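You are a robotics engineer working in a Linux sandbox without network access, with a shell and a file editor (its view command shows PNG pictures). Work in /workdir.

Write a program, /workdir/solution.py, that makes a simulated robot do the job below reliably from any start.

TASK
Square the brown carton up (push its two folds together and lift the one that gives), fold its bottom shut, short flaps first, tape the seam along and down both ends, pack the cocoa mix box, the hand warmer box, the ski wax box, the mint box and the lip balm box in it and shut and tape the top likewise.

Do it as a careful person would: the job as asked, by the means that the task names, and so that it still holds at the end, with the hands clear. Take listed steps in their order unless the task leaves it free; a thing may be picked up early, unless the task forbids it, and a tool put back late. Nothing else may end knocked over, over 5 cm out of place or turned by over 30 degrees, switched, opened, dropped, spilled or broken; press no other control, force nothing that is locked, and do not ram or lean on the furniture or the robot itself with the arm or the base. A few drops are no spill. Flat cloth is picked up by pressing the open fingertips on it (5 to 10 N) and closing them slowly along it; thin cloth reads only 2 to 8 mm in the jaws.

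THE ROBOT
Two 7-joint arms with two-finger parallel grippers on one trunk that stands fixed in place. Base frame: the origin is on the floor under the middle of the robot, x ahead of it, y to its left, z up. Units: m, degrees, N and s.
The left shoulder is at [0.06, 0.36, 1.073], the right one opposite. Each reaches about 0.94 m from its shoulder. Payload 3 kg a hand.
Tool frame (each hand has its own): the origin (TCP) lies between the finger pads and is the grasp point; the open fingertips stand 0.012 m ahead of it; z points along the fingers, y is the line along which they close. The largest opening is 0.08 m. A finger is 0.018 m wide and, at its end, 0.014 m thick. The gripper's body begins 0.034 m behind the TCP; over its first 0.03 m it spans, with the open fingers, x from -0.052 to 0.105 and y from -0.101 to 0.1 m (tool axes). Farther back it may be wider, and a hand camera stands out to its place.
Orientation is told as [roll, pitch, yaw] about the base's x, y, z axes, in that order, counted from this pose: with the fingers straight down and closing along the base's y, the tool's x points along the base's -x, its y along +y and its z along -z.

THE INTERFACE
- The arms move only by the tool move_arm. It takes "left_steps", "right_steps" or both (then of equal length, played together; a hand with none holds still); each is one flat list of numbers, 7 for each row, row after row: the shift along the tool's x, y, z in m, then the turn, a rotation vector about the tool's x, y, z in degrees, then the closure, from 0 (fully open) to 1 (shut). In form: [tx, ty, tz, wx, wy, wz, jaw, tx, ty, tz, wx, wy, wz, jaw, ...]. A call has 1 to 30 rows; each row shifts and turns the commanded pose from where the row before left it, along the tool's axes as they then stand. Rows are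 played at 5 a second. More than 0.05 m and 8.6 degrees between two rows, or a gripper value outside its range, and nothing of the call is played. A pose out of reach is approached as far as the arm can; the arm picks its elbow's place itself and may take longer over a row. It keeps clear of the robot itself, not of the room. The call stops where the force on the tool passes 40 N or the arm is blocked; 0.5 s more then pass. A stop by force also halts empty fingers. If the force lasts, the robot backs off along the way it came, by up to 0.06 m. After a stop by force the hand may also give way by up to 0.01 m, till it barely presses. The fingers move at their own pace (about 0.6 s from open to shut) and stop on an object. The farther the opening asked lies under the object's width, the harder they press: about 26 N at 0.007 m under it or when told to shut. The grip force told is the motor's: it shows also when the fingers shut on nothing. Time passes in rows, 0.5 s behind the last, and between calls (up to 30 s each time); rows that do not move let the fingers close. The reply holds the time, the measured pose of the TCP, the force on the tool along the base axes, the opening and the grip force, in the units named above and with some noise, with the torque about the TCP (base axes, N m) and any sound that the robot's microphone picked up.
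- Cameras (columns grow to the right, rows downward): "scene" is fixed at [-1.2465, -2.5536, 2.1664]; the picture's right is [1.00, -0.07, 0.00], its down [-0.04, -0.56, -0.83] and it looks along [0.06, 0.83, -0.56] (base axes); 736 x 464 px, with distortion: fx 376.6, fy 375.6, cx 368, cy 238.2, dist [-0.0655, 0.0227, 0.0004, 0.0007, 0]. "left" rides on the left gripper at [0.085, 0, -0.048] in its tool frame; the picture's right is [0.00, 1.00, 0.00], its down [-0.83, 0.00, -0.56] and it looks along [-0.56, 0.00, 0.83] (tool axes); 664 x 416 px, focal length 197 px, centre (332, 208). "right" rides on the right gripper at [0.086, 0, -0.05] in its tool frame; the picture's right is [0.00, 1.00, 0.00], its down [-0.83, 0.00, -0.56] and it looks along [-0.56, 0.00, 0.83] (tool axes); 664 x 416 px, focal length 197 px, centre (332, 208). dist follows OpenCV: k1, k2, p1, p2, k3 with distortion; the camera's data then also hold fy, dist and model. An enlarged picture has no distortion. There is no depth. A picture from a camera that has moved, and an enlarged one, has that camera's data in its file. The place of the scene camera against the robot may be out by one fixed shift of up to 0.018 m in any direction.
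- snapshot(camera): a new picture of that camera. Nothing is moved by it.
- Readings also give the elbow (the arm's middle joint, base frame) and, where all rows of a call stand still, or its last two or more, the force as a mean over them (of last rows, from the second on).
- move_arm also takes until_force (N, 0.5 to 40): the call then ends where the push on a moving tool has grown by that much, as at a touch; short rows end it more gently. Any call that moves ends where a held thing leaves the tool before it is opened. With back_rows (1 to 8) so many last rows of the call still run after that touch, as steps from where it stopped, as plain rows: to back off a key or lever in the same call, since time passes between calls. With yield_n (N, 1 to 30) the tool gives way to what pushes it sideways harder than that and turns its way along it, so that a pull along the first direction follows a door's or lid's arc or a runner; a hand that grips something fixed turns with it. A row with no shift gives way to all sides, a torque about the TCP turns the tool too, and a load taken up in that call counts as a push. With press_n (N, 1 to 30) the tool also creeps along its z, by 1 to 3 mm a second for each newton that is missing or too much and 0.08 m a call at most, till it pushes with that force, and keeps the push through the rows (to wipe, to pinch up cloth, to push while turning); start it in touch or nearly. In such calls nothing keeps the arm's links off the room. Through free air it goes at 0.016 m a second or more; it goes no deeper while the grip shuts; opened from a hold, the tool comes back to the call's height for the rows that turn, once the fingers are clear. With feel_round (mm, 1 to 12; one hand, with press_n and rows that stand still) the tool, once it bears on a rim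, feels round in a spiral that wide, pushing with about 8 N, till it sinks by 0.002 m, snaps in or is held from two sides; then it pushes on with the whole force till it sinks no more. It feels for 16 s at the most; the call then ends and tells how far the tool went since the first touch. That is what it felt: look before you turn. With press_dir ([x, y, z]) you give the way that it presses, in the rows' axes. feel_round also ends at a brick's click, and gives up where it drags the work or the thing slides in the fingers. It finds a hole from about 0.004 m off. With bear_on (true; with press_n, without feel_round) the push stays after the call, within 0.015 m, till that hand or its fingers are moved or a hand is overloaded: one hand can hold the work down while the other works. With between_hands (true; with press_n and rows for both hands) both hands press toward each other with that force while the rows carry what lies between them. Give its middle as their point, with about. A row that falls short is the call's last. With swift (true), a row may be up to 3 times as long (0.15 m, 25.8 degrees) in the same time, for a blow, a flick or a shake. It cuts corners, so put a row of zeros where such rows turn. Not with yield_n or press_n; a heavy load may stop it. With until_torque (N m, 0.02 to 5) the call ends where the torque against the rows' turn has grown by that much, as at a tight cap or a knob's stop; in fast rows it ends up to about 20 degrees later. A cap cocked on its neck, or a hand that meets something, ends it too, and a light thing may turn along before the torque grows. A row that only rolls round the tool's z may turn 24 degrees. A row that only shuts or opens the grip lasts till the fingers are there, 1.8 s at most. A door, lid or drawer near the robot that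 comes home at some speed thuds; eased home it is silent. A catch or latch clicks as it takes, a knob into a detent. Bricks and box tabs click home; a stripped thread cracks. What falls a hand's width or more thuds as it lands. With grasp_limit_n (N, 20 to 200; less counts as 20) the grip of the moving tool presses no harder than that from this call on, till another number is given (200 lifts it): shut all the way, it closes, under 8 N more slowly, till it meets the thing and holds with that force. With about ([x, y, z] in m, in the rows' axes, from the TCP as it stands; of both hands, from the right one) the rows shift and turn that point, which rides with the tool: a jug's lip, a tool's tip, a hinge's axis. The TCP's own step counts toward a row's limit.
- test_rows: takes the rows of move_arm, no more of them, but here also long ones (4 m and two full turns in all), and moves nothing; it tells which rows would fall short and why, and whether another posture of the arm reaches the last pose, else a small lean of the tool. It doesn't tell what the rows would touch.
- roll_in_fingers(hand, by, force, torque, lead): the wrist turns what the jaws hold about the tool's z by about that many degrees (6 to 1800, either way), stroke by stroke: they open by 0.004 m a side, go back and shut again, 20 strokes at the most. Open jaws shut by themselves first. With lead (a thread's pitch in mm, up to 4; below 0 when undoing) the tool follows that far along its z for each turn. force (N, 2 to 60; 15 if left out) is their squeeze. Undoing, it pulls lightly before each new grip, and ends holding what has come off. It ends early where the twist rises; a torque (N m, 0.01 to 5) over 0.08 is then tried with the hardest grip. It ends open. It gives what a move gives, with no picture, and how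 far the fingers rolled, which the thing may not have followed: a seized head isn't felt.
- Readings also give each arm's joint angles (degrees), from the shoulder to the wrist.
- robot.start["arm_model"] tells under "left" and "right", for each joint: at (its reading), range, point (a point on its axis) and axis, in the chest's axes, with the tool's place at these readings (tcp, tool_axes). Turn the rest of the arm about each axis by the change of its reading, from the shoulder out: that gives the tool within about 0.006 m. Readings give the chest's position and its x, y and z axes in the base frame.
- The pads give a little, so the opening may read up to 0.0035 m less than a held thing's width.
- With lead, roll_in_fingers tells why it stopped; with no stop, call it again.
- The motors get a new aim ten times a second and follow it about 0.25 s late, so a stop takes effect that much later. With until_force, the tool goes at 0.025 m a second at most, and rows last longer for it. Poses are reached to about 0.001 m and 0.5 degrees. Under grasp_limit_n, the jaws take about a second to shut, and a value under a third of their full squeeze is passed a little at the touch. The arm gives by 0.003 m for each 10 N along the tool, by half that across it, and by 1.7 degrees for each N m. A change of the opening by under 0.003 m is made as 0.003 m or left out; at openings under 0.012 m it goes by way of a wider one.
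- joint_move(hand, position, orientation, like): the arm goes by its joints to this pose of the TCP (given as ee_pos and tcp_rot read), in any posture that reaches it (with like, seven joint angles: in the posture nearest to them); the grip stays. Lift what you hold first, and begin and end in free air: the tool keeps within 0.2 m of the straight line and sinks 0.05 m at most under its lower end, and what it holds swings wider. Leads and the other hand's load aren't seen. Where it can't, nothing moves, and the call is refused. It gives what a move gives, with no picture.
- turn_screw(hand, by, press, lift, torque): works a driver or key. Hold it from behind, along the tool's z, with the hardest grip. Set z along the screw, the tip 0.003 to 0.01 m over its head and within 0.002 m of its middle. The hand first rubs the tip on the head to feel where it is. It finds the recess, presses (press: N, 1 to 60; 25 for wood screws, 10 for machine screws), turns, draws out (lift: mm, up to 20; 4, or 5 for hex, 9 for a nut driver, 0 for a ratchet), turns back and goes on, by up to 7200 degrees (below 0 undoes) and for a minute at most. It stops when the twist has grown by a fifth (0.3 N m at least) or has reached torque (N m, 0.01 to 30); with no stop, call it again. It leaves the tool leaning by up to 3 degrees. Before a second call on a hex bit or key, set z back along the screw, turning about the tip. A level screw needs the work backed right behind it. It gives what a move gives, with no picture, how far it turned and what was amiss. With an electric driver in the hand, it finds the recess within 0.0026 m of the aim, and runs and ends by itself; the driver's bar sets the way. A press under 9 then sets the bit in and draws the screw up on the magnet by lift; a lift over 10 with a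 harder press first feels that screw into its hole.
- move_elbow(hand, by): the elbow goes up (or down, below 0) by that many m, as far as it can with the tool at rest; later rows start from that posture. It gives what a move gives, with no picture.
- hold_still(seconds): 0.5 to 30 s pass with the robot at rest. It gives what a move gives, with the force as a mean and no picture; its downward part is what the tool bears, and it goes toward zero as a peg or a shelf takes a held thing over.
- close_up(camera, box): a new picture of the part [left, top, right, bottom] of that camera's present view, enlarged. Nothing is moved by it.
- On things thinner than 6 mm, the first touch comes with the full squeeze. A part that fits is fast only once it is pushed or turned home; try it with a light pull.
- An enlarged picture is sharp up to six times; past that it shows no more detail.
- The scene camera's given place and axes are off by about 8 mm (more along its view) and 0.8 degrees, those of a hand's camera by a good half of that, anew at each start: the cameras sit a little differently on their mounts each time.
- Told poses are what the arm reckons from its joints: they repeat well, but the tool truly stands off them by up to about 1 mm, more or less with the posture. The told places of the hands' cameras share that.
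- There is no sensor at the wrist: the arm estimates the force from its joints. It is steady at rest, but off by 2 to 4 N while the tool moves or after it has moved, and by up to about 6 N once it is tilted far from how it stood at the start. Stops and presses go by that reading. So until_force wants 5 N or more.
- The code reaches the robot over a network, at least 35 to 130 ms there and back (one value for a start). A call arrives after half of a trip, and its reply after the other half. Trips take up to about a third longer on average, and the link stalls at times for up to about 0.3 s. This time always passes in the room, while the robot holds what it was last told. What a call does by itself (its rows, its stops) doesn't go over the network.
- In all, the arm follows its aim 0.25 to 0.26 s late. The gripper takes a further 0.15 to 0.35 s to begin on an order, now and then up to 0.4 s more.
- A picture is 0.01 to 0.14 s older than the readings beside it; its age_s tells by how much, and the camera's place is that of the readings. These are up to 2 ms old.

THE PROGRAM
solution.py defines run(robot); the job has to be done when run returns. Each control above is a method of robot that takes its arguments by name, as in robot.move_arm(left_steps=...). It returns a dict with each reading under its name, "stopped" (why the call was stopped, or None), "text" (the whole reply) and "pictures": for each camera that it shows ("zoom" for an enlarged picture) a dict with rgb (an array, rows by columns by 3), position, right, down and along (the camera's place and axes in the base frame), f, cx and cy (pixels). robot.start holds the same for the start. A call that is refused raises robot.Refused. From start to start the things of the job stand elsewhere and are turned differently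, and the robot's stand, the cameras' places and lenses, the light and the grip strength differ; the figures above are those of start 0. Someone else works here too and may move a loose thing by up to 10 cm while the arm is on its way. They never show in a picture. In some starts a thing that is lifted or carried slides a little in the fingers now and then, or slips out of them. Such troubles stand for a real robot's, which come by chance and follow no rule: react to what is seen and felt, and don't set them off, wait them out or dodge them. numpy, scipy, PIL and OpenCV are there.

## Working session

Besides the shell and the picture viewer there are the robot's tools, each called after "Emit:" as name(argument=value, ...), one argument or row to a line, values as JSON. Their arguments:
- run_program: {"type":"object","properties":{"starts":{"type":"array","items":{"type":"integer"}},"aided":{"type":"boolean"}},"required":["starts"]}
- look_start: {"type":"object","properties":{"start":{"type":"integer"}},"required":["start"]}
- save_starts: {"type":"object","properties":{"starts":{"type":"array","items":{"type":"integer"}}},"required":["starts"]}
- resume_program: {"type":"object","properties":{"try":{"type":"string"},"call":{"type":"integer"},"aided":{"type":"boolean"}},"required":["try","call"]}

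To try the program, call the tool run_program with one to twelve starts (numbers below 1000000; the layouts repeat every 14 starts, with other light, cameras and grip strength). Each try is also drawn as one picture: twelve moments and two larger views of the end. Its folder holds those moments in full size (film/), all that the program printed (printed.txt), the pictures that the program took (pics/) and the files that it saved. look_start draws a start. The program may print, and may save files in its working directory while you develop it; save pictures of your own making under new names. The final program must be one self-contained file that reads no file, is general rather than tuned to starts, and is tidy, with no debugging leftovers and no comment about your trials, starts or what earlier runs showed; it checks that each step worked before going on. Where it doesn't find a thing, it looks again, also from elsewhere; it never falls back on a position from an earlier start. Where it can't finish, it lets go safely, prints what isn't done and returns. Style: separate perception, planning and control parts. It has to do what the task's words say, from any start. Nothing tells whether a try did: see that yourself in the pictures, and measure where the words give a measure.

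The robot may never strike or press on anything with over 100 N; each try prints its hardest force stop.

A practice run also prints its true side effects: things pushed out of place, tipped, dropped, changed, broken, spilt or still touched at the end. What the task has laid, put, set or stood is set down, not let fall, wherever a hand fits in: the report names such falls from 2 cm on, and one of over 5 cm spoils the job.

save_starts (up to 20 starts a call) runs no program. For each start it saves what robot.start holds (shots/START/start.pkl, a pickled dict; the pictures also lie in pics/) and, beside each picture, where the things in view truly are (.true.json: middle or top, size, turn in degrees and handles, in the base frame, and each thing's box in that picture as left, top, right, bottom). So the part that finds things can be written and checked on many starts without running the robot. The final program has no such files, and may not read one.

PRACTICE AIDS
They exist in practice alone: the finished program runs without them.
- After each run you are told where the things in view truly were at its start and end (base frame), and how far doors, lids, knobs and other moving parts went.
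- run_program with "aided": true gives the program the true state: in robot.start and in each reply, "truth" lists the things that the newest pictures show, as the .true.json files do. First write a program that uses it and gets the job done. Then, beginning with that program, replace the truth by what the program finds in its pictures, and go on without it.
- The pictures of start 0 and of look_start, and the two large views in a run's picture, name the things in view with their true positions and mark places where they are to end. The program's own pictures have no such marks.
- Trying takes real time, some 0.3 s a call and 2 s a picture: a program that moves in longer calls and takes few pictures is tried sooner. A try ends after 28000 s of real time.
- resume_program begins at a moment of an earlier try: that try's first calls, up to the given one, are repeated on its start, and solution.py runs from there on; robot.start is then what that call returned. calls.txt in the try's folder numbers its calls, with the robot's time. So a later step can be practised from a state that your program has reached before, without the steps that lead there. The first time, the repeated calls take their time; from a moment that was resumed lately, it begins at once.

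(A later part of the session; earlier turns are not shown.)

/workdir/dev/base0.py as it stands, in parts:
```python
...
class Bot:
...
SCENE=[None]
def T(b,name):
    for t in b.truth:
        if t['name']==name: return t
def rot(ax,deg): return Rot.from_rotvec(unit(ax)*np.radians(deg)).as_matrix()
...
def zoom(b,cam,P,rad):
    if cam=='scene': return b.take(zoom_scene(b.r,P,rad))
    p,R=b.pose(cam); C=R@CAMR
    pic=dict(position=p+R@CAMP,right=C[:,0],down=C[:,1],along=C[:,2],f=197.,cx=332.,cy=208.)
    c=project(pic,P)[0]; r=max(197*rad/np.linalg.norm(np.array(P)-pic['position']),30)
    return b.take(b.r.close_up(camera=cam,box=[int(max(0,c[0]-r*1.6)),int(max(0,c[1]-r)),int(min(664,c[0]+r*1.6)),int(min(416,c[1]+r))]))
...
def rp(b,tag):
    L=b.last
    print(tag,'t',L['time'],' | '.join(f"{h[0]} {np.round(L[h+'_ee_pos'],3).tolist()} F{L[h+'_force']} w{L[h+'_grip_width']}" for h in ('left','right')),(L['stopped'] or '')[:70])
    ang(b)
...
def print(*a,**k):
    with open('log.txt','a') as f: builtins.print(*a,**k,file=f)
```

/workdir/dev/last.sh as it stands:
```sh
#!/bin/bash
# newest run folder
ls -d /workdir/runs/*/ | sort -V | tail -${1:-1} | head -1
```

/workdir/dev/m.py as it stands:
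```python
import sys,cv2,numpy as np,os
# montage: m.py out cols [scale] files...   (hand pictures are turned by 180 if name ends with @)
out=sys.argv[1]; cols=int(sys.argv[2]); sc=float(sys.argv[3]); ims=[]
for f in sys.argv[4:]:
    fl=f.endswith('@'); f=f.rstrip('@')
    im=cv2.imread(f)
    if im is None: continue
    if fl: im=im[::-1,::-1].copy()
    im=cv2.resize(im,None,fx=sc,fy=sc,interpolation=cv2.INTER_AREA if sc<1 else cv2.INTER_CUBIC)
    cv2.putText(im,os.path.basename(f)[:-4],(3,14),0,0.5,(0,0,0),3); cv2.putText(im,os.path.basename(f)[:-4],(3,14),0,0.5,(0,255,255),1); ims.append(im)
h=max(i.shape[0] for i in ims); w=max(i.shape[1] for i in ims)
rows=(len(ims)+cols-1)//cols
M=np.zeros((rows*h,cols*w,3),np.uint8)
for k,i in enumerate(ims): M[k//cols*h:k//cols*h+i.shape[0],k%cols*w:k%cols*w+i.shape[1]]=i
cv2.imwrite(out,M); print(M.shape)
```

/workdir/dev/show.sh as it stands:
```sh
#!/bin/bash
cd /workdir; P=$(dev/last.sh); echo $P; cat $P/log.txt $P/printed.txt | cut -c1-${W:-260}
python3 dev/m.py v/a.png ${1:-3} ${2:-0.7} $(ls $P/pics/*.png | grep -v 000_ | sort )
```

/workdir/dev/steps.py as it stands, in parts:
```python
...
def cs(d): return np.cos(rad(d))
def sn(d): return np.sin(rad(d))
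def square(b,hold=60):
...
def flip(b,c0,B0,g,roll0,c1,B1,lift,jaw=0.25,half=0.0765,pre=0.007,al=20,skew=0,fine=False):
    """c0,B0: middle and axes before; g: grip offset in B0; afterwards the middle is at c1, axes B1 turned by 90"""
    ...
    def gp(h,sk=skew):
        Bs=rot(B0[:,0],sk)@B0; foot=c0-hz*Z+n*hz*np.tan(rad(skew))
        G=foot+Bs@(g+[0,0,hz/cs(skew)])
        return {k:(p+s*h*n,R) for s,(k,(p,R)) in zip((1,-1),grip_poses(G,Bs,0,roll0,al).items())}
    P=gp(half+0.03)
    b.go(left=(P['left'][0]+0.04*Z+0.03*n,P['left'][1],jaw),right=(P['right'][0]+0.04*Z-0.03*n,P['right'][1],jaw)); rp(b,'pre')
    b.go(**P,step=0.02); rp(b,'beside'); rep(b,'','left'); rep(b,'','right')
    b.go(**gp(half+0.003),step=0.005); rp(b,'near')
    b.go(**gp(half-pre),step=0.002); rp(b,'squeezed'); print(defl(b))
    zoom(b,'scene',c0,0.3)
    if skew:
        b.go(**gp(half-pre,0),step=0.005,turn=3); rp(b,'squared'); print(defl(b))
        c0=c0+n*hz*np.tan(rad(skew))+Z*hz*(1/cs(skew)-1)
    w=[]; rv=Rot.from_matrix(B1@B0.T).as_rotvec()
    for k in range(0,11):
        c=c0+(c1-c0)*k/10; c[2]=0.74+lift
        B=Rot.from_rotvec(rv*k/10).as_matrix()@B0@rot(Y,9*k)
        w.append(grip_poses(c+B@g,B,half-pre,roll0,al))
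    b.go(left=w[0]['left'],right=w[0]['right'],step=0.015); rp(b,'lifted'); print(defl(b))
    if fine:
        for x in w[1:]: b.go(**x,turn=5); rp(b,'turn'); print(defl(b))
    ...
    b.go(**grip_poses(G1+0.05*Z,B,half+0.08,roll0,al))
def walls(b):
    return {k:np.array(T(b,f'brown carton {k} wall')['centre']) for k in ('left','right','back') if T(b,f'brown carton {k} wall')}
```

Emit:
run_program(
  starts=[5],
  aided=true,
)

```text
start 5: the program ran to its end; ended at 74 s after 46 calls; force stops 0; side effects: none; picture: runs/015_start5/film.png
truly, at the start (base frame, m): brown carton middle [0.722, -0.046, 0.742], turned -89.0 degrees; cocoa mix box middle [0.803, 0.141, 0.758], turned 126.0 degrees; brown carton inside top [0.678, -0.047, 0.818], turned -89.0 degrees; hand warmer box middle [0.748, 0.326, 0.758], turned 120.0 degrees; ski wax box middle [0.673, 0.176, 0.754], turned -122.0 degrees; mint box middle [0.762, -0.386, 0.752], turned -169.0 degrees; lip balm box middle [0.857, -0.359, 0.751], turned 71.0 degrees; brown carton back bottom flap middle [0.637, -0.198, 0.751], turned to 0.0 degrees (shut 90.0, open 0.0); brown carton back wall middle [0.725, -0.196, 0.751], turned to 178.0 degrees (shut 90.0, open 0.0); brown carton back top flap middle [0.814, -0.194, 0.751], turned to 0.0 degrees (shut 90.0, open 0.0); brown carton front bottom flap middle [0.634, -0.048, 0.742], turned to 0.0 degrees (shut 90.0, open 0.0); brown carton left bottom flap middle [0.637, -0.013, 0.748], turned to 0.0 degrees (shut 90.0, open 0.0); brown carton left wall middle [0.722, -0.011, 0.748], turned to 2.0 degrees (shut 90.0, open 0.0); brown carton left top flap middle [0.807, -0.01, 0.748], turned to 0.0 degrees (shut 90.0, open 0.0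); brown carton front top flap middle [0.811, -0.045, 0.742], turned to 0.0 degrees (shut 90.0, open 0.0); red tape gun middle [0.712, -0.542, 0.769], turned 4.0 degrees
truly, at the end (base frame, m): brown carton middle [0.57, 0.01, 0.832], turned -105.0 degrees; cocoa mix box middle [0.803, 0.141, 0.758], turned 126.0 degrees; brown carton inside top [0.51, -0.038, 0.877], turned -105.0 degrees; hand warmer box middle [0.748, 0.326, 0.758], turned 120.0 degrees; ski wax box middle [0.673, 0.176, 0.754], turned -122.0 degrees; mint box middle [0.762, -0.386, 0.752], turned -169.0 degrees; lip balm box middle [0.857, -0.359, 0.751], turned 71.0 degrees; brown carton back top flap middle [0.614, -0.161, 0.834], turned to 1.5 degrees (shut 90.0, open 0.0); brown carton left top flap middle [0.648, -0.026, 0.926], turned to -1.3 degrees (shut 90.0, open 0.0); brown carton front top flap middle [0.655, -0.015, 0.833], turned to 1.4 degrees (shut 90.0, open 0.0); brown carton back wall middle [0.529, -0.137, 0.835], turned to 125.3 degrees (shut 90.0, open 0.0); brown carton right top flap middle [0.614, -0.148, 0.742], turned to -0.4 degrees (shut 90.0, open 0.0); brown carton left wall middle [0.566, -0.003, 0.925], turned to 54.7 degrees (shut 90.0, open 0.0); brown carton right wall middle [0.533, -0.125, 0.742], turned to 54.7 degrees (shut 90.0, open 0.0); brown carton back bottom flap middle [0.443, -0.113, 0.834], turned to 0.0 degrees (shut 90.0, open 0.0); brown carton left bottom flap middle [0.484, 0.02, 0.925], turned to 0.1 degrees (shut 90.0, open 0.0)
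truly, parts that move: brown carton back bottom flap turns from 90 (shut) to 0 (open) degrees: 0 at the start, 0 to 0 on the way, 0 at the end; brown carton back wall turns from 90 (shut) to 0 (open) degrees: 178 at the start, 45 to 178 on the way, 125.3 at the end; brown carton back top flap turns from 90 (shut) to 0 (open) degrees: 0 at the start, 0 to 5.6 on the way, 1.5 at the end; brown carton front bottom flap turns from 90 (shut) to 0 (open) degrees: 0 at the start, 0 to 0 on the way, 0 at the end; brown carton left bottom flap turns from 90 (shut) to 0 (open) degrees: 0 at the start, 0 to 0.1 on the way, 0.1 at the end; brown carton left wall turns from 90 (shut) to 0 (open) degrees: 2 at the start, 2 to 135 on the way, 54.7 at the end; brown carton left top flap turns from 90 (shut) to 0 (open) degrees: 0 at the start, -2.2 to 0.1 on the way, -1.3 at the end; brown carton front top flap turns from 90 (shut) to 0 (open) degrees: 0 at the start, 0 to 7.8 on the way, 1.4 at the end
```

```bash
cd /workdir; W=200 dev/show.sh 3 0.7 | tail -n +42
```

```text
{'left': array([ 0.725, -0.1  ,  0.956]), 'right': array([ 0.726, -0.164,  0.742]), 'back': array([ 0.727, -0.208,  0.85 ])}
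pre t 50.1 l [0.725, 0.011, 0.932] F[-3.8, 0.6, 0.5] w0.06 | r [0.728, -0.293, 0.924] F[1.6, -1.6, -2.1] w0.06 
      {'back wall': 106.9, 'left wall': 73.1, 'right wall': 73.1} [([0.724, -0.055, 0.848], -89.0, 73), ([0.681, -0.129, 0.871], -89.0, None)]
beside t 51.3 l [0.725, -0.019, 0.891] F[-2.6, -0.1, -0.4] w0.06 | r [0.728, -0.263, 0.883] F[1.8, -1.1, -1.0] w0.06 
      {'back wall': 102.5, 'left wall': 77.5, 'right wall': 77.5} [([0.724, -0.063, 0.851], -89.0, 77), ([0.681, -0.139, 0.867], -89.0, None)]
: t=51.3 left p=[0.7254, -0.0193, 0.8913] r=[-58.8, 24.6, 33.6] F=[-2.6, -0.1, -0.4] M=[-0.07, -0.15, 0.32] w=0.06 g=0.1 q=[-9.4, 53.6, 46.1, 93.5, 69.7, 16.3, -6.6] []
: t=51.3 right p=[0.7281, -0.2632, 0.8832] r=[96.1, 37.7, -11.5] F=[1.8, -1.1, -1.0] M=[0.11, 0.09, 0.24] w=0.06 g=0.1 q=[-31.2, 53.7, 26.5, 97.1, 81.6, 76.1, -19.0] []
near t 53.2 l [0.726, -0.046, 0.891] F[-3.5, 2.4, 0.2] w0.06 | r [0.726, -0.236, 0.883] F[2.0, -3.2, -1.0] w0.06 
      {'back wall': 77.6, 'left wall': 102.4, 'right wall': 102.4} [([0.724, -0.058, 0.853], 91.0, 102), ([0.681, -0.134, 0.837], 91.0, None)]
squeezed t 54.9 l [0.728, -0.05, 0.892] F[-2.9, 9.6, 2.0] w0.06 | r [0.727, -0.233, 0.882] F[0.9, -14.0, -2.5] w0.06 
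      {'back wall': 73.8, 'left wall': 106.2, 'right wall': 106.2} [([0.732, -0.056, 0.851], 91.0, 105), ([0.685, -0.129, 0.831], 91.0, None)]
{'left': [0.0032, 0.0095, 0.0006], 'right': [0.0, -0.007, -0.0009]}
squared t 57.7 l [0.727, -0.004, 0.893] F[-3.8, 9.7, -0.9] w0.06 | r [0.728, -0.19, 0.894] F[1.3, -13.7, -2.8] w0.06 
      {'back wall': 90.3, 'left wall': 89.7, 'right wall': 89.7} [([0.731, -0.021, 0.856], -95.0, 89), ([0.685, -0.097, 0.857], -95.0, None)]
{'left': [0.0032, 0.0102, -0.0006], 'right': [0.0012, -0.0074, 0.0003]}
lifted t 59.2 l [0.727, -0.004, 0.958] F[-3.6, 12.1, -1.9] w0.06 | r [0.727, -0.189, 0.959] F[1.6, -14.0, -1.7] w0.06 
      {'back wall': 90.7, 'left wall': 89.3, 'right wall': 89.3} [([0.732, -0.022, 0.921], -99.0, 88), ([0.685, -0.097, 0.923], -99.0, None)]
{'left': [0.0038, 0.0102, -0.0016], 'right': [0.0002, -0.0071, -0.0013]}
turn t 60.1 l [0.73, -0.001, 0.958] F[-4.7, 11.9, -0.4] w0.06 | r [0.726, -0.186, 0.959] F[1.1, -13.5, -1.3] w0.06 
      {'back wall': 90.5, 'left wall': 89.5, 'right wall': 89.5} [([0.728, -0.018, 0.92], -172.0, 88), ([0.681, -0.092, 0.929], -172.0, None)]
{'left': [0.0037, 0.0098, -0.0018], 'right': [0.0011, -0.0075, -0.0006]}
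turn t 61.1 l [0.734, 0.003, 0.957] F[-4.5, 12.4, -0.4] w0.06 | r [0.723, -0.182, 0.957] F[1.0, -14.3, -1.6] w0.06 
      {'back wall': 91.4, 'left wall': 88.7, 'right wall': 88.7} [([0.725, -0.014, 0.92], -178.0, 88), ([0.678, -0.087, 0.937], -178.0, None)]
{'left': [0.0042, 0.0102, -0.0009], 'right': [0.0003, -0.0072, -0.0011]}
turn t 62.0 l [0.735, 0.006, 0.954] F[-2.7, 9.7, 1.8] w0.06 | r [0.721, -0.179, 0.955] F[0.9, -12.5, -0.7] w0.06 
      {'back wall': 89.7, 'left wall': 90.3, 'right wall': 90.3} [([0.648, -0.004, 0.856], 3.0, 90), ([0.598, -0.077, 0.853], 3.0, None)]
{'left': [0.0031, 0.0102, -0.0013], 'right': [0.0001, -0.0069, -0.0007]}
turn t 63.0 l [0.736, 0.002, 0.952] F[-3.1, 1.8, 1.1] w0.06 | r [0.718, -0.169, 0.952] F[2.0, -4.1, -1.9] w0.06 
      {'back t': 5.1, 'back wall': 92.8, 'front t': 5.1, 'left wall': 87.2, 'right wall': 87.2} [([0.576, 0.005, 0.856], -43.0, 87), ([0.524, -0.066, 0.857], -43.0, None)]
{'left': [0.0015, 0.0041, 0.0001], 'right': [-0.0008, -0.0001, -0.0007]}
turn t 63.9 l [0.738, 0.004, 0.948] F[-3.5, 1.0, 1.1] w0.06 | r [0.715, -0.165, 0.948] F[1.9, -3.0, -1.2] w0.06 
      {'back t': 5.6, 'back wall': 94.5, 'front t': 5.4, 'left wall': 85.5, 'right wall': 85.5} [([0.578, 0.009, 0.857], -51.0, 86), ([0.524, -0.061, 0.859], -51.0, None)]
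{'left': [0.002, 0.0036, -0.0002], 'right': [0.0001, 0.0005, -0.0005]}
turn t 64.9 l [0.738, 0.006, 0.944] F[-1.9, -0.1, -0.3] w0.06 | r [0.711, -0.164, 0.942] F[1.7, -3.5, -1.2] w0.06 
      {'back t': 5.2, 'back wall': 96.5, 'front t': 5.0, 'left wall': 83.5, 'right wall': 83.5} [([0.579, 0.013, 0.858], -56.0, 84), ([0.523, -0.056, 0.861], -56.0, None)]
{'left': [0.0014, 0.0036, 0.0003], 'right': [-0.0005, -0.0009, -0.001]}
turn t 65.8 l [0.738, 0.008, 0.938] F[-1.7, 2.1, 1.4] w0.06 | r [0.706, -0.161, 0.937] F[1.1, -3.0, -1.1] w0.06 
      {'back t': 5.2, 'back wall': 98.1, 'front t': 5.2, 'left wall': 81.9, 'right wall': 81.9} [([0.582, 0.017, 0.858], -63.0, 82), ([0.523, -0.049, 0.863], -63.0, None)]
{'left': [0.0018, 0.0038, -0.0002], 'right': [-0.0011, -0.0002, -0.001]}
turn t 66.8 l [0.737, 0.01, 0.932] F[-2.2, 2.9, 1.0] w0.06 | r [0.701, -0.157, 0.932] F[0.1, -5.1, -1.4] w0.06 
      {'back t': 5.4, 'back wall': 99.5, 'front t': 5.4, 'left wall': 80.5, 'right wall': 80.5} [([0.584, 0.021, 0.858], -66.0, 81), ([0.523, -0.044, 0.865], -66.0, None)]
{'left': [0.0018, 0.0036, 0.0], 'right': [-0.0003, 0.0002, -0.0005]}
turn t 67.7 l [0.735, 0.012, 0.927] F[-1.6, 0.9, 1.2] w0.06 | r [0.694, -0.155, 0.926] F[0.8, -3.5, -0.9] w0.06 
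      {'back t': 5.5, 'back wall': 100.5, 'front t': 5.0, 'left wall': 79.5, 'right wall': 79.5} [([0.585, 0.025, 0.858], -69.0, 80), ([0.522, -0.037, 0.866], -69.0, None)]
{'left': [0.0017, 0.0036, 0.0003], 'right': [-0.0008, -0.0002, -0.0003]}
turn t 68.7 l [0.732, 0.015, 0.92] F[-1.9, 1.7, 3.0] w0.06 | r [0.686, -0.151, 0.92] F[1.1, -4.4, 0.2] w0.06 
      {'back t': 5.4, 'back wall': 102.1, 'front t': 4.9, 'left wall': 77.9, 'right wall': 77.9} [([0.585, 0.029, 0.858], -74.0, 79), ([0.521, -0.031, 0.867], -74.0, None)]
{'left': [0.0018, 0.0041, -0.0002], 'right': [-0.0004, -0.0001, -0.0004]}
turned t 68.7 l [0.732, 0.015, 0.92] F[-1.9, 1.7, 3.0] w0.06 | r [0.686, -0.151, 0.92] F[1.1, -4.4, 0.2] w0.06 
      {'back t': 5.4, 'back wall': 102.1, 'front t': 4.9, 'left wall': 77.9, 'right wall': 77.9} [([0.585, 0.029, 0.858], -74.0, 79), ([0.521, -0.031, 0.867], -74.0, None)]
: t=68.7 left p=[0.7321, 0.0147, 0.9198] r=[63.8, 49.8, 132.4] F=[-1.9, 1.7, 3.0] M=[-0.05, -0.07, 0.26] w=0.06 g=0.5 q=[-1.8, 70.1, 29.7, 51.2, 42.5, 86.1, 102.1] []
: t=68.7 right p=[0.6865, -0.1514, 0.9196] r=[-63.9, 50.4, -162.5] F=[1.1, -4.4, 0.2] M=[0.15, 0.23, 0.08] w=0.06 g=0.1 q=[-16.1, 37.6, 22.9, 105.4, 74.2, 63.5, 79.8] []
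{'left': [0.0018, 0.0041, -0.0002], 'right': [-0.0004, -0.0001, -0.0004]}
lowered t 70.7 l [0.732, 0.017, 0.868] F[-0.8, 2.8, 2.1] w0.06 | r [0.686, -0.153, 0.868] F[1.0, -4.5, 2.3] w0.0604 
      {'back t': 4.8, 'back wall': 125.6, 'front t': 7.8, 'left t': -2.2, 'left wall': 54.4, 'right t': -0.5, 'right wall': 54.4} [([0.569, 0.011, 0.832], -105.0, 54), ([0.509, -0.038, 0.877], -105.0,
released t 73.0 l [0.74, 0.045, 0.867] F[-2.9, -1.7, 0.5] w0.06 | r [0.678, -0.182, 0.867] F[2.7, -1.6, -0.6] w0.06 
      {'back t': 1.5, 'back wall': 125.3, 'front t': 1.4, 'left t': -1.3, 'left wall': 54.7, 'right t': -0.4, 'right wall': 54.7} [([0.57, 0.01, 0.832], -105.0, 55), ([0.51, -0.038, 0.877], -105.0, No
end t 74.1 l [0.754, 0.098, 0.918] F[-3.0, -0.2, 0.0] w0.06 | r [0.663, -0.234, 0.917] F[0.4, -2.1, -0.8] w0.06 
      {'back t': 1.5, 'back wall': 125.3, 'front t': 1.4, 'left t': -1.3, 'left wall': 54.7, 'right t': -0.4, 'right wall': 54.7} [([0.57, 0.01, 0.832], -105.0, 55), ([0.51, -0.038, 0.877], -105.0, No
(646, 1545, 3)
```

View /workdir/v/a.png

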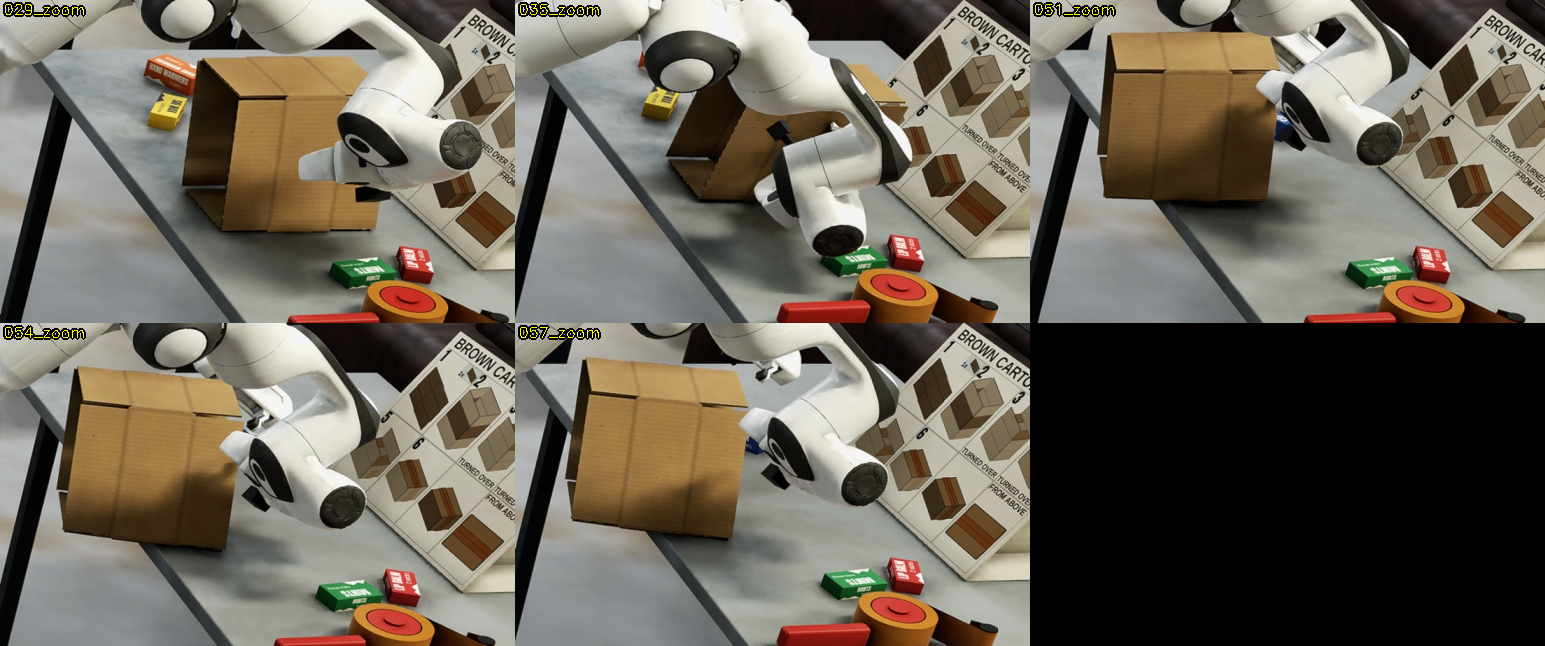

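```bash
cd /workdir; sed -i 's/Bs=rot(B0\[:,0\],sk)@B0; foot=c0-hz\*Z+n/Bs=rot(B0[:,0],-sk)@B0; foot=c0-hz*Z-n/; s/c0=c0+n\*hz\*np.tan/c0=c0-n*hz*np.tan/' dev/steps.py
python3 - <<'E'
s=open('/workdir/dev/steps.py').read()
s=s.replace('''def walls(b):''','''def carton(b):
    """middle, axes (long, toward the front wall, toward the bottom) and fold angle, from the truth"""
    f=T(b,'brown carton'); return f
def walls(b):''')
open('/workdir/dev/steps.py','w').write(s)
E
cat dev/base0.py dev/steps.py - > solution.py <<'E'
def run(robot):
    b=Bot(robot); SCENE[0]=robot.start['pictures']['scene']
    u,v=square(b,10)
    zoom(b,'scene',[0.7,-0.1,0.85],0.3); W=walls(b); print(W); th=T(b,'brown carton left wall')['now']
    c0=W['left']-0.11*(Z*sn(th)+u*cs(th))
    B0=np.column_stack([v,u,Z])
    flip(b,c0,B0,np.array([0,0,0.045]),-55,np.array([0.67,-0.06,0.74+0.1265]),rot(Z,-15),0.18,skew=90-th,fine=True)
    zoom(b,'scene',c0,0.3); rp(b,'end')
E
```

```text
(no output)
```

Emit:
run_program(
  starts=[3,5,2],
  aided=true,
)

```text
start 3: the program ran to its end; ended at 76 s after 46 calls; force stops 0; side effects: none; picture: runs/016_start3/film.png
truly, at the start (base frame, m): brown carton middle [0.679, 0.067, 0.742], turned -81.0 degrees; cocoa mix box middle [0.898, 0.119, 0.758], turned 177.0 degrees; brown carton inside top [0.635, 0.06, 0.818], turned -81.0 degrees; hand warmer box middle [0.858, 0.254, 0.758], turned 3.0 degrees; ski wax box middle [0.712, 0.27, 0.754], turned 112.0 degrees; mint box middle [0.772, -0.265, 0.752], turned 131.0 degrees; lip balm box middle [0.588, -0.274, 0.751], turned -33.0 degrees; brown carton back bottom flap middle [0.615, -0.095, 0.751], turned to 0.0 degrees (shut 90.0, open 0.0); brown carton back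 wall middle [0.703, -0.081, 0.751], turned to 178.0 degrees (shut 90.0, open 0.0); brown carton left bottom flap middle [0.59, 0.088, 0.748], turned to 0.0 degrees (shut 90.0, open 0.0); brown carton left wall middle [0.673, 0.102, 0.748], turned to 2.0 degrees (shut 90.0, open 0.0); brown carton front bottom flap middle [0.591, 0.053, 0.742], turned to 0.0 degrees (shut 90.0, open 0.0); brown carton back top flap middle [0.791, -0.066, 0.751], turned to 0.0 degrees (shut 90.0, open 0.0); red tape gun middle [0.743, -0.401, 0.769], turned 2.0 degrees; brown carton left top flap middle [0.757, 0.116, 0.748], turned to 0.0 degrees (shut 90.0, open 0.0); brown carton front top flap middle [0.767, 0.082, 0.742], turned to 0.0 degrees (shut 90.0, open 0.0)
truly, at the end (base frame, m): brown carton middle [0.646, 0.044, 0.853], turned 73.0 degrees; cocoa mix box middle [0.898, 0.119, 0.758], turned 177.0 degrees; brown carton inside top [0.581, -0.017, 0.848], turned 73.0 degrees; hand warmer box middle [0.858, 0.254, 0.758], turned 3.0 degrees; ski wax box middle [0.712, 0.27, 0.754], turned 112.0 degrees; mint box middle [0.772, -0.265, 0.752], turned 131.0 degrees; lip balm box middle [0.588, -0.274, 0.751], turned -33.0 degrees; brown carton front top flap middle [0.73, 0.017, 0.853], turned to 1.5 degrees (shut 90.0, open 0.0); brown carton back top flap middle [0.687, -0.128, 0.853], turned to 1.5 degrees (shut 90.0, open 0.0); brown carton back wall middle [0.601, -0.103, 0.853], turned to 86.3 degrees (shut 90.0, open 0.0); brown carton left top flap middle [0.703, -0.061, 0.965], turned to 0.1 degrees (shut 90.0, open 0.0); brown carton left wall middle [0.621, -0.037, 0.965], turned to 93.7 degrees (shut 90.0, open 0.0); brown carton front bottom flap middle [0.56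, 0.069, 0.853], turned to -0.0 degrees (shut 90.0, open 0.0); brown carton back bottom flap middle [0.516, -0.078, 0.853], turned to 0.0 degrees (shut 90.0, open 0.0); brown carton right top flap middle [0.707, -0.047, 0.743], turned to 1.2 degrees (shut 90.0, open 0.0); red tape gun middle [0.743, -0.401, 0.769], turned 2.0 degrees
truly, parts that move: brown carton back bottom flap turns from 90 (shut) to 0 (open) degrees: 0 at the start, 0 to 0 on the way, 0 at the end; brown carton back wall turns from 90 (shut) to 0 (open) degrees: 178 at the start, 45 to 178 on the way, 86.3 at the end; brown carton left bottom flap turns from 90 (shut) to 0 (open) degrees: 0 at the start, 0 to 0.1 on the way, 0.1 at the end; brown carton left wall turns from 90 (shut) to 0 (open) degrees: 2 at the start, 2 to 135 on the way, 93.7 at the end; brown carton front bottom flap turns from 90 (shut) to 0 (open) degrees: 0 at the start, 0 to 0 on the way, -0 at the end; brown carton back top flap turns from 90 (shut) to 0 (open) degrees: 0 at the start, 0 to 4.6 on the way, 1.5 at the end; brown carton left top flap turns from 90 (shut) to 0 (open) degrees: 0 at the start, 0 to 0.1 on the way, 0.1 at the end; brown carton front top flap turns from 90 (shut) to 0 (open) degrees: 0 at the start, 0 to 6.9 on the way, 1.5 at the end

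start 5: the program ran to its end; ended at 74 s after 46 calls; force stops 0; side effects: none; picture: runs/016_start5/film.png
truly, at the start (base frame, m): brown carton middle [0.722, -0.046, 0.742], turned -89.0 degrees; cocoa mix box middle [0.803, 0.141, 0.758], turned 126.0 degrees; brown carton inside top [0.678, -0.047, 0.818], turned -89.0 degrees; hand warmer box middle [0.748, 0.326, 0.758], turned 120.0 degrees; ski wax box middle [0.673, 0.176, 0.754], turned -122.0 degrees; mint box middle [0.762, -0.386, 0.752], turned -169.0 degrees; lip balm box middle [0.857, -0.359, 0.751], turned 71.0 degrees; brown carton back bottom flap middle [0.637, -0.198, 0.751], turned to 0.0 degrees (shut 90.0, open 0.0); brown carton back wall middle [0.725, -0.196, 0.751], turned to 178.0 degrees (shut 90.0, open 0.0); brown carton back top flap middle [0.814, -0.194, 0.751], turned to 0.0 degrees (shut 90.0, open 0.0); brown carton front bottom flap middle [0.634, -0.048, 0.742], turned to 0.0 degrees (shut 90.0, open 0.0); brown carton left bottom flap middle [0.637, -0.013, 0.748], turned to 0.0 degrees (shut 90.0, open 0.0); brown carton left wall middle [0.722, -0.011, 0.748], turned to 2.0 degrees (shut 90.0, open 0.0); brown carton left top flap middle [0.807, -0.01, 0.748], turned to 0.0 degrees (shut 90.0, open 0.0); brown carton front top flap middle [0.811, -0.045, 0.742], turned to 0.0 degrees (shut 90.0, open 0.0); red tape gun middle [0.712, -0.542, 0.769], turned 4.0 degrees
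truly, at the end (base frame, m): brown carton middle [0.623, 0.06, 0.853], turned 73.0 degrees; cocoa mix box middle [0.803, 0.141, 0.758], turned 126.0 degrees; brown carton inside top [0.558, -0.001, 0.849], turned 73.0 degrees; hand warmer box middle [0.748, 0.326, 0.758], turned 120.0 degrees; ski wax box middle [0.673, 0.176, 0.754], turned -122.0 degrees; mint box middle [0.762, -0.386, 0.752], turned -169.0 degrees; lip balm box middle [0.857, -0.359, 0.751], turned 71.0 degrees; brown carton front top flap middle [0.708, 0.034, 0.853], turned to 1.4 degrees (shut 90.0, open 0.0); brown carton back top flap middle [0.664, -0.112, 0.853], turned to 1.4 degrees (shut 90.0, open 0.0); brown carton left top flap middle [0.68, -0.045, 0.965], turned to 0.0 degrees (shut 90.0, open 0.0); brown carton back wall middle [0.579, -0.087, 0.853], turned to 86.4 degrees (shut 90.0, open 0.0); brown carton left wall middle [0.599, -0.02, 0.965], turned to 93.6 degrees (shut 90.0, open 0.0); brown carton right top flap middle [0.684, -0.031, 0.742], turned to 1.0 degrees (shut 90.0, open 0.0); brown carton front bottom flap middle [0.538, 0.085, 0.853], turned to 0.0 degrees (shut 90.0, open 0.0); brown carton back bottom flap middle [0.494, -0.062, 0.853], turned to 0.0 degrees (shut 90.0, open 0.0); brown carton right wall middle [0.603, -0.007, 0.742], turned to 93.6 degrees (shut 90.0, open 0.0)
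truly, parts that move: brown carton back bottom flap turns from 90 (shut) to 0 (open) degrees: 0 at the start, 0 to 0 on the way, 0 at the end; brown carton back wall turns from 90 (shut) to 0 (open) degrees: 178 at the start, 45 to 178 on the way, 86.4 at the end; brown carton back top flap turns from 90 (shut) to 0 (open) degrees: 0 at the start, 0 to 7 on the way, 1.4 at the end; brown carton front bottom flap turns from 90 (shut) to 0 (open) degrees: 0 at the start, 0 to 0 on the way, 0 at the end; brown carton left bottom flap turns from 90 (shut) to 0 (open) degrees: 0 at the start, 0 to 0 on the way, 0 at the end; brown carton left wall turns from 90 (shut) to 0 (open) degrees: 2 at the start, 2 to 135 on the way, 93.6 at the end; brown carton left top flap turns from 90 (shut) to 0 (open) degrees: 0 at the start, 0 to 0 on the way, 0 at the end; brown carton front top flap turns from 90 (shut) to 0 (open) degrees: 0 at the start, 0 to 6.9 on the way, 1.4 at the end

start 2: the program ran to its end; ended at 75 s after 46 calls; force stops 0; side effects: none; picture: runs/016_start2/film.png
truly, at the start (base frame, m): cocoa mix box middle [0.808, 0.173, 0.758], turned 16.0 degrees; brown carton inside top [0.694, 0.0, 0.818], turned -94.0 degrees; hand warmer box middle [0.797, 0.358, 0.758], turned 83.0 degrees; ski wax box middle [0.679, 0.274, 0.754], turned 168.0 degrees; mint box middle [0.651, -0.325, 0.752], turned 24.0 degrees; lip balm box middle [0.774, -0.324, 0.751], turned 139.0 degrees; brown carton back bottom flap middle [0.64, -0.147, 0.751], turned to 0.0 degrees (shut 90.0, open 0.0); brown carton back wall middle [0.729, -0.153, 0.751], turned to 178.0 degrees (shut 90.0, open 0.0); brown carton left bottom flap middle [0.656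, 0.038, 0.748], turned to 0.0 degrees (shut 90.0, open 0.0); brown carton front bottom flap middle [0.65, 0.003, 0.742], turned to 0.0 degrees (shut 90.0, open 0.0); brown carton back top flap middle [0.818, -0.158, 0.751], turned to 0.0 degrees (shut 90.0, open 0.0); brown carton left wall middle [0.741, 0.032, 0.748], turned to 2.0 degrees (shut 90.0, open 0.0); red tape gun middle [0.834, -0.473, 0.769], turned -12.0 degrees
truly, at the end (base frame, m): brown carton middle [0.733, 0.032, 0.853], turned 67.0 degrees; cocoa mix box middle [0.769, 0.211, 0.758], turned 14.0 degrees; brown carton inside top [0.662, -0.021, 0.849], turned 67.0 degrees; hand warmer box middle [0.797, 0.358, 0.758], turned 83.0 degrees; ski wax box middle [0.679, 0.274, 0.754], turned 168.0 degrees; mint box middle [0.651, -0.325, 0.752], turned 24.0 degrees; lip balm box middle [0.781, -0.318, 0.751], turned 138.0 degrees; brown carton front bottom flap middle [0.651, 0.066, 0.853], turned to -0.0 degrees (shut 90.0, open 0.0); brown carton front top flap middle [0.814, -0.003, 0.853], turned to 0.3 degrees (shut 90.0, open 0.0); brown carton back top flap middle [0.754, -0.145, 0.853], turned to 0.2 degrees (shut 90.0, open 0.0); brown carton back wall middle [0.673, -0.11, 0.853], turned to 86.4 degrees (shut 90.0, open 0.0); brown carton left wall middle [0.7, -0.046, 0.965], turned to 93.6 degrees (shut 90.0, open 0.0); brown carton left bottom flap middle [0.622, -0.012, 0.965], turned to 0.0 degrees (shut 90.0, open 0.0); brown carton left top flap middle [0.778, -0.079, 0.965], turned to 0.0 degrees (shut 90.0, open 0.0); brown carton back bottom flap middle [0.591, -0.075, 0.853], turned to 0.0 degrees (shut 90.0, open 0.0); brown carton right wall middle [0.705, -0.033, 0.742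], turned to 93.6 degrees (shut 90.0, open 0.0)
truly, parts that move: brown carton back bottom flap turns from 90 (shut) to 0 (open) degrees: 0 at the start, 0 to 0 on the way, 0 at the end; brown carton back wall turns from 90 (shut) to 0 (open) degrees: 178 at the start, 45 to 178 on the way, 86.4 at the end; brown carton left bottom flap turns from 90 (shut) to 0 (open) degrees: 0 at the start, 0 to 0 on the way, 0 at the end; brown carton front bottom flap turns from 90 (shut) to 0 (open) degrees: 0 at the start, 0 to 0 on the way, -0 at the end; brown carton back top flap turns from 90 (shut) to 0 (open) degrees: 0 at the start, 0 to 0.2 on the way, 0.2 at the end; brown carton left wall turns from 90 (shut) to 0 (open) degrees: 2 at the start, 2 to 135 on the way, 93.6 at the end; brown carton left top flap turns from 90 (shut) to 0 (open) degrees: 0 at the start, 0 to 0 on the way, 0 at the end; brown carton front top flap turns from 90 (shut) to 0 (open) degrees: 0 at the start, 0 to 0.3 on the way, 0.3 at the end
```

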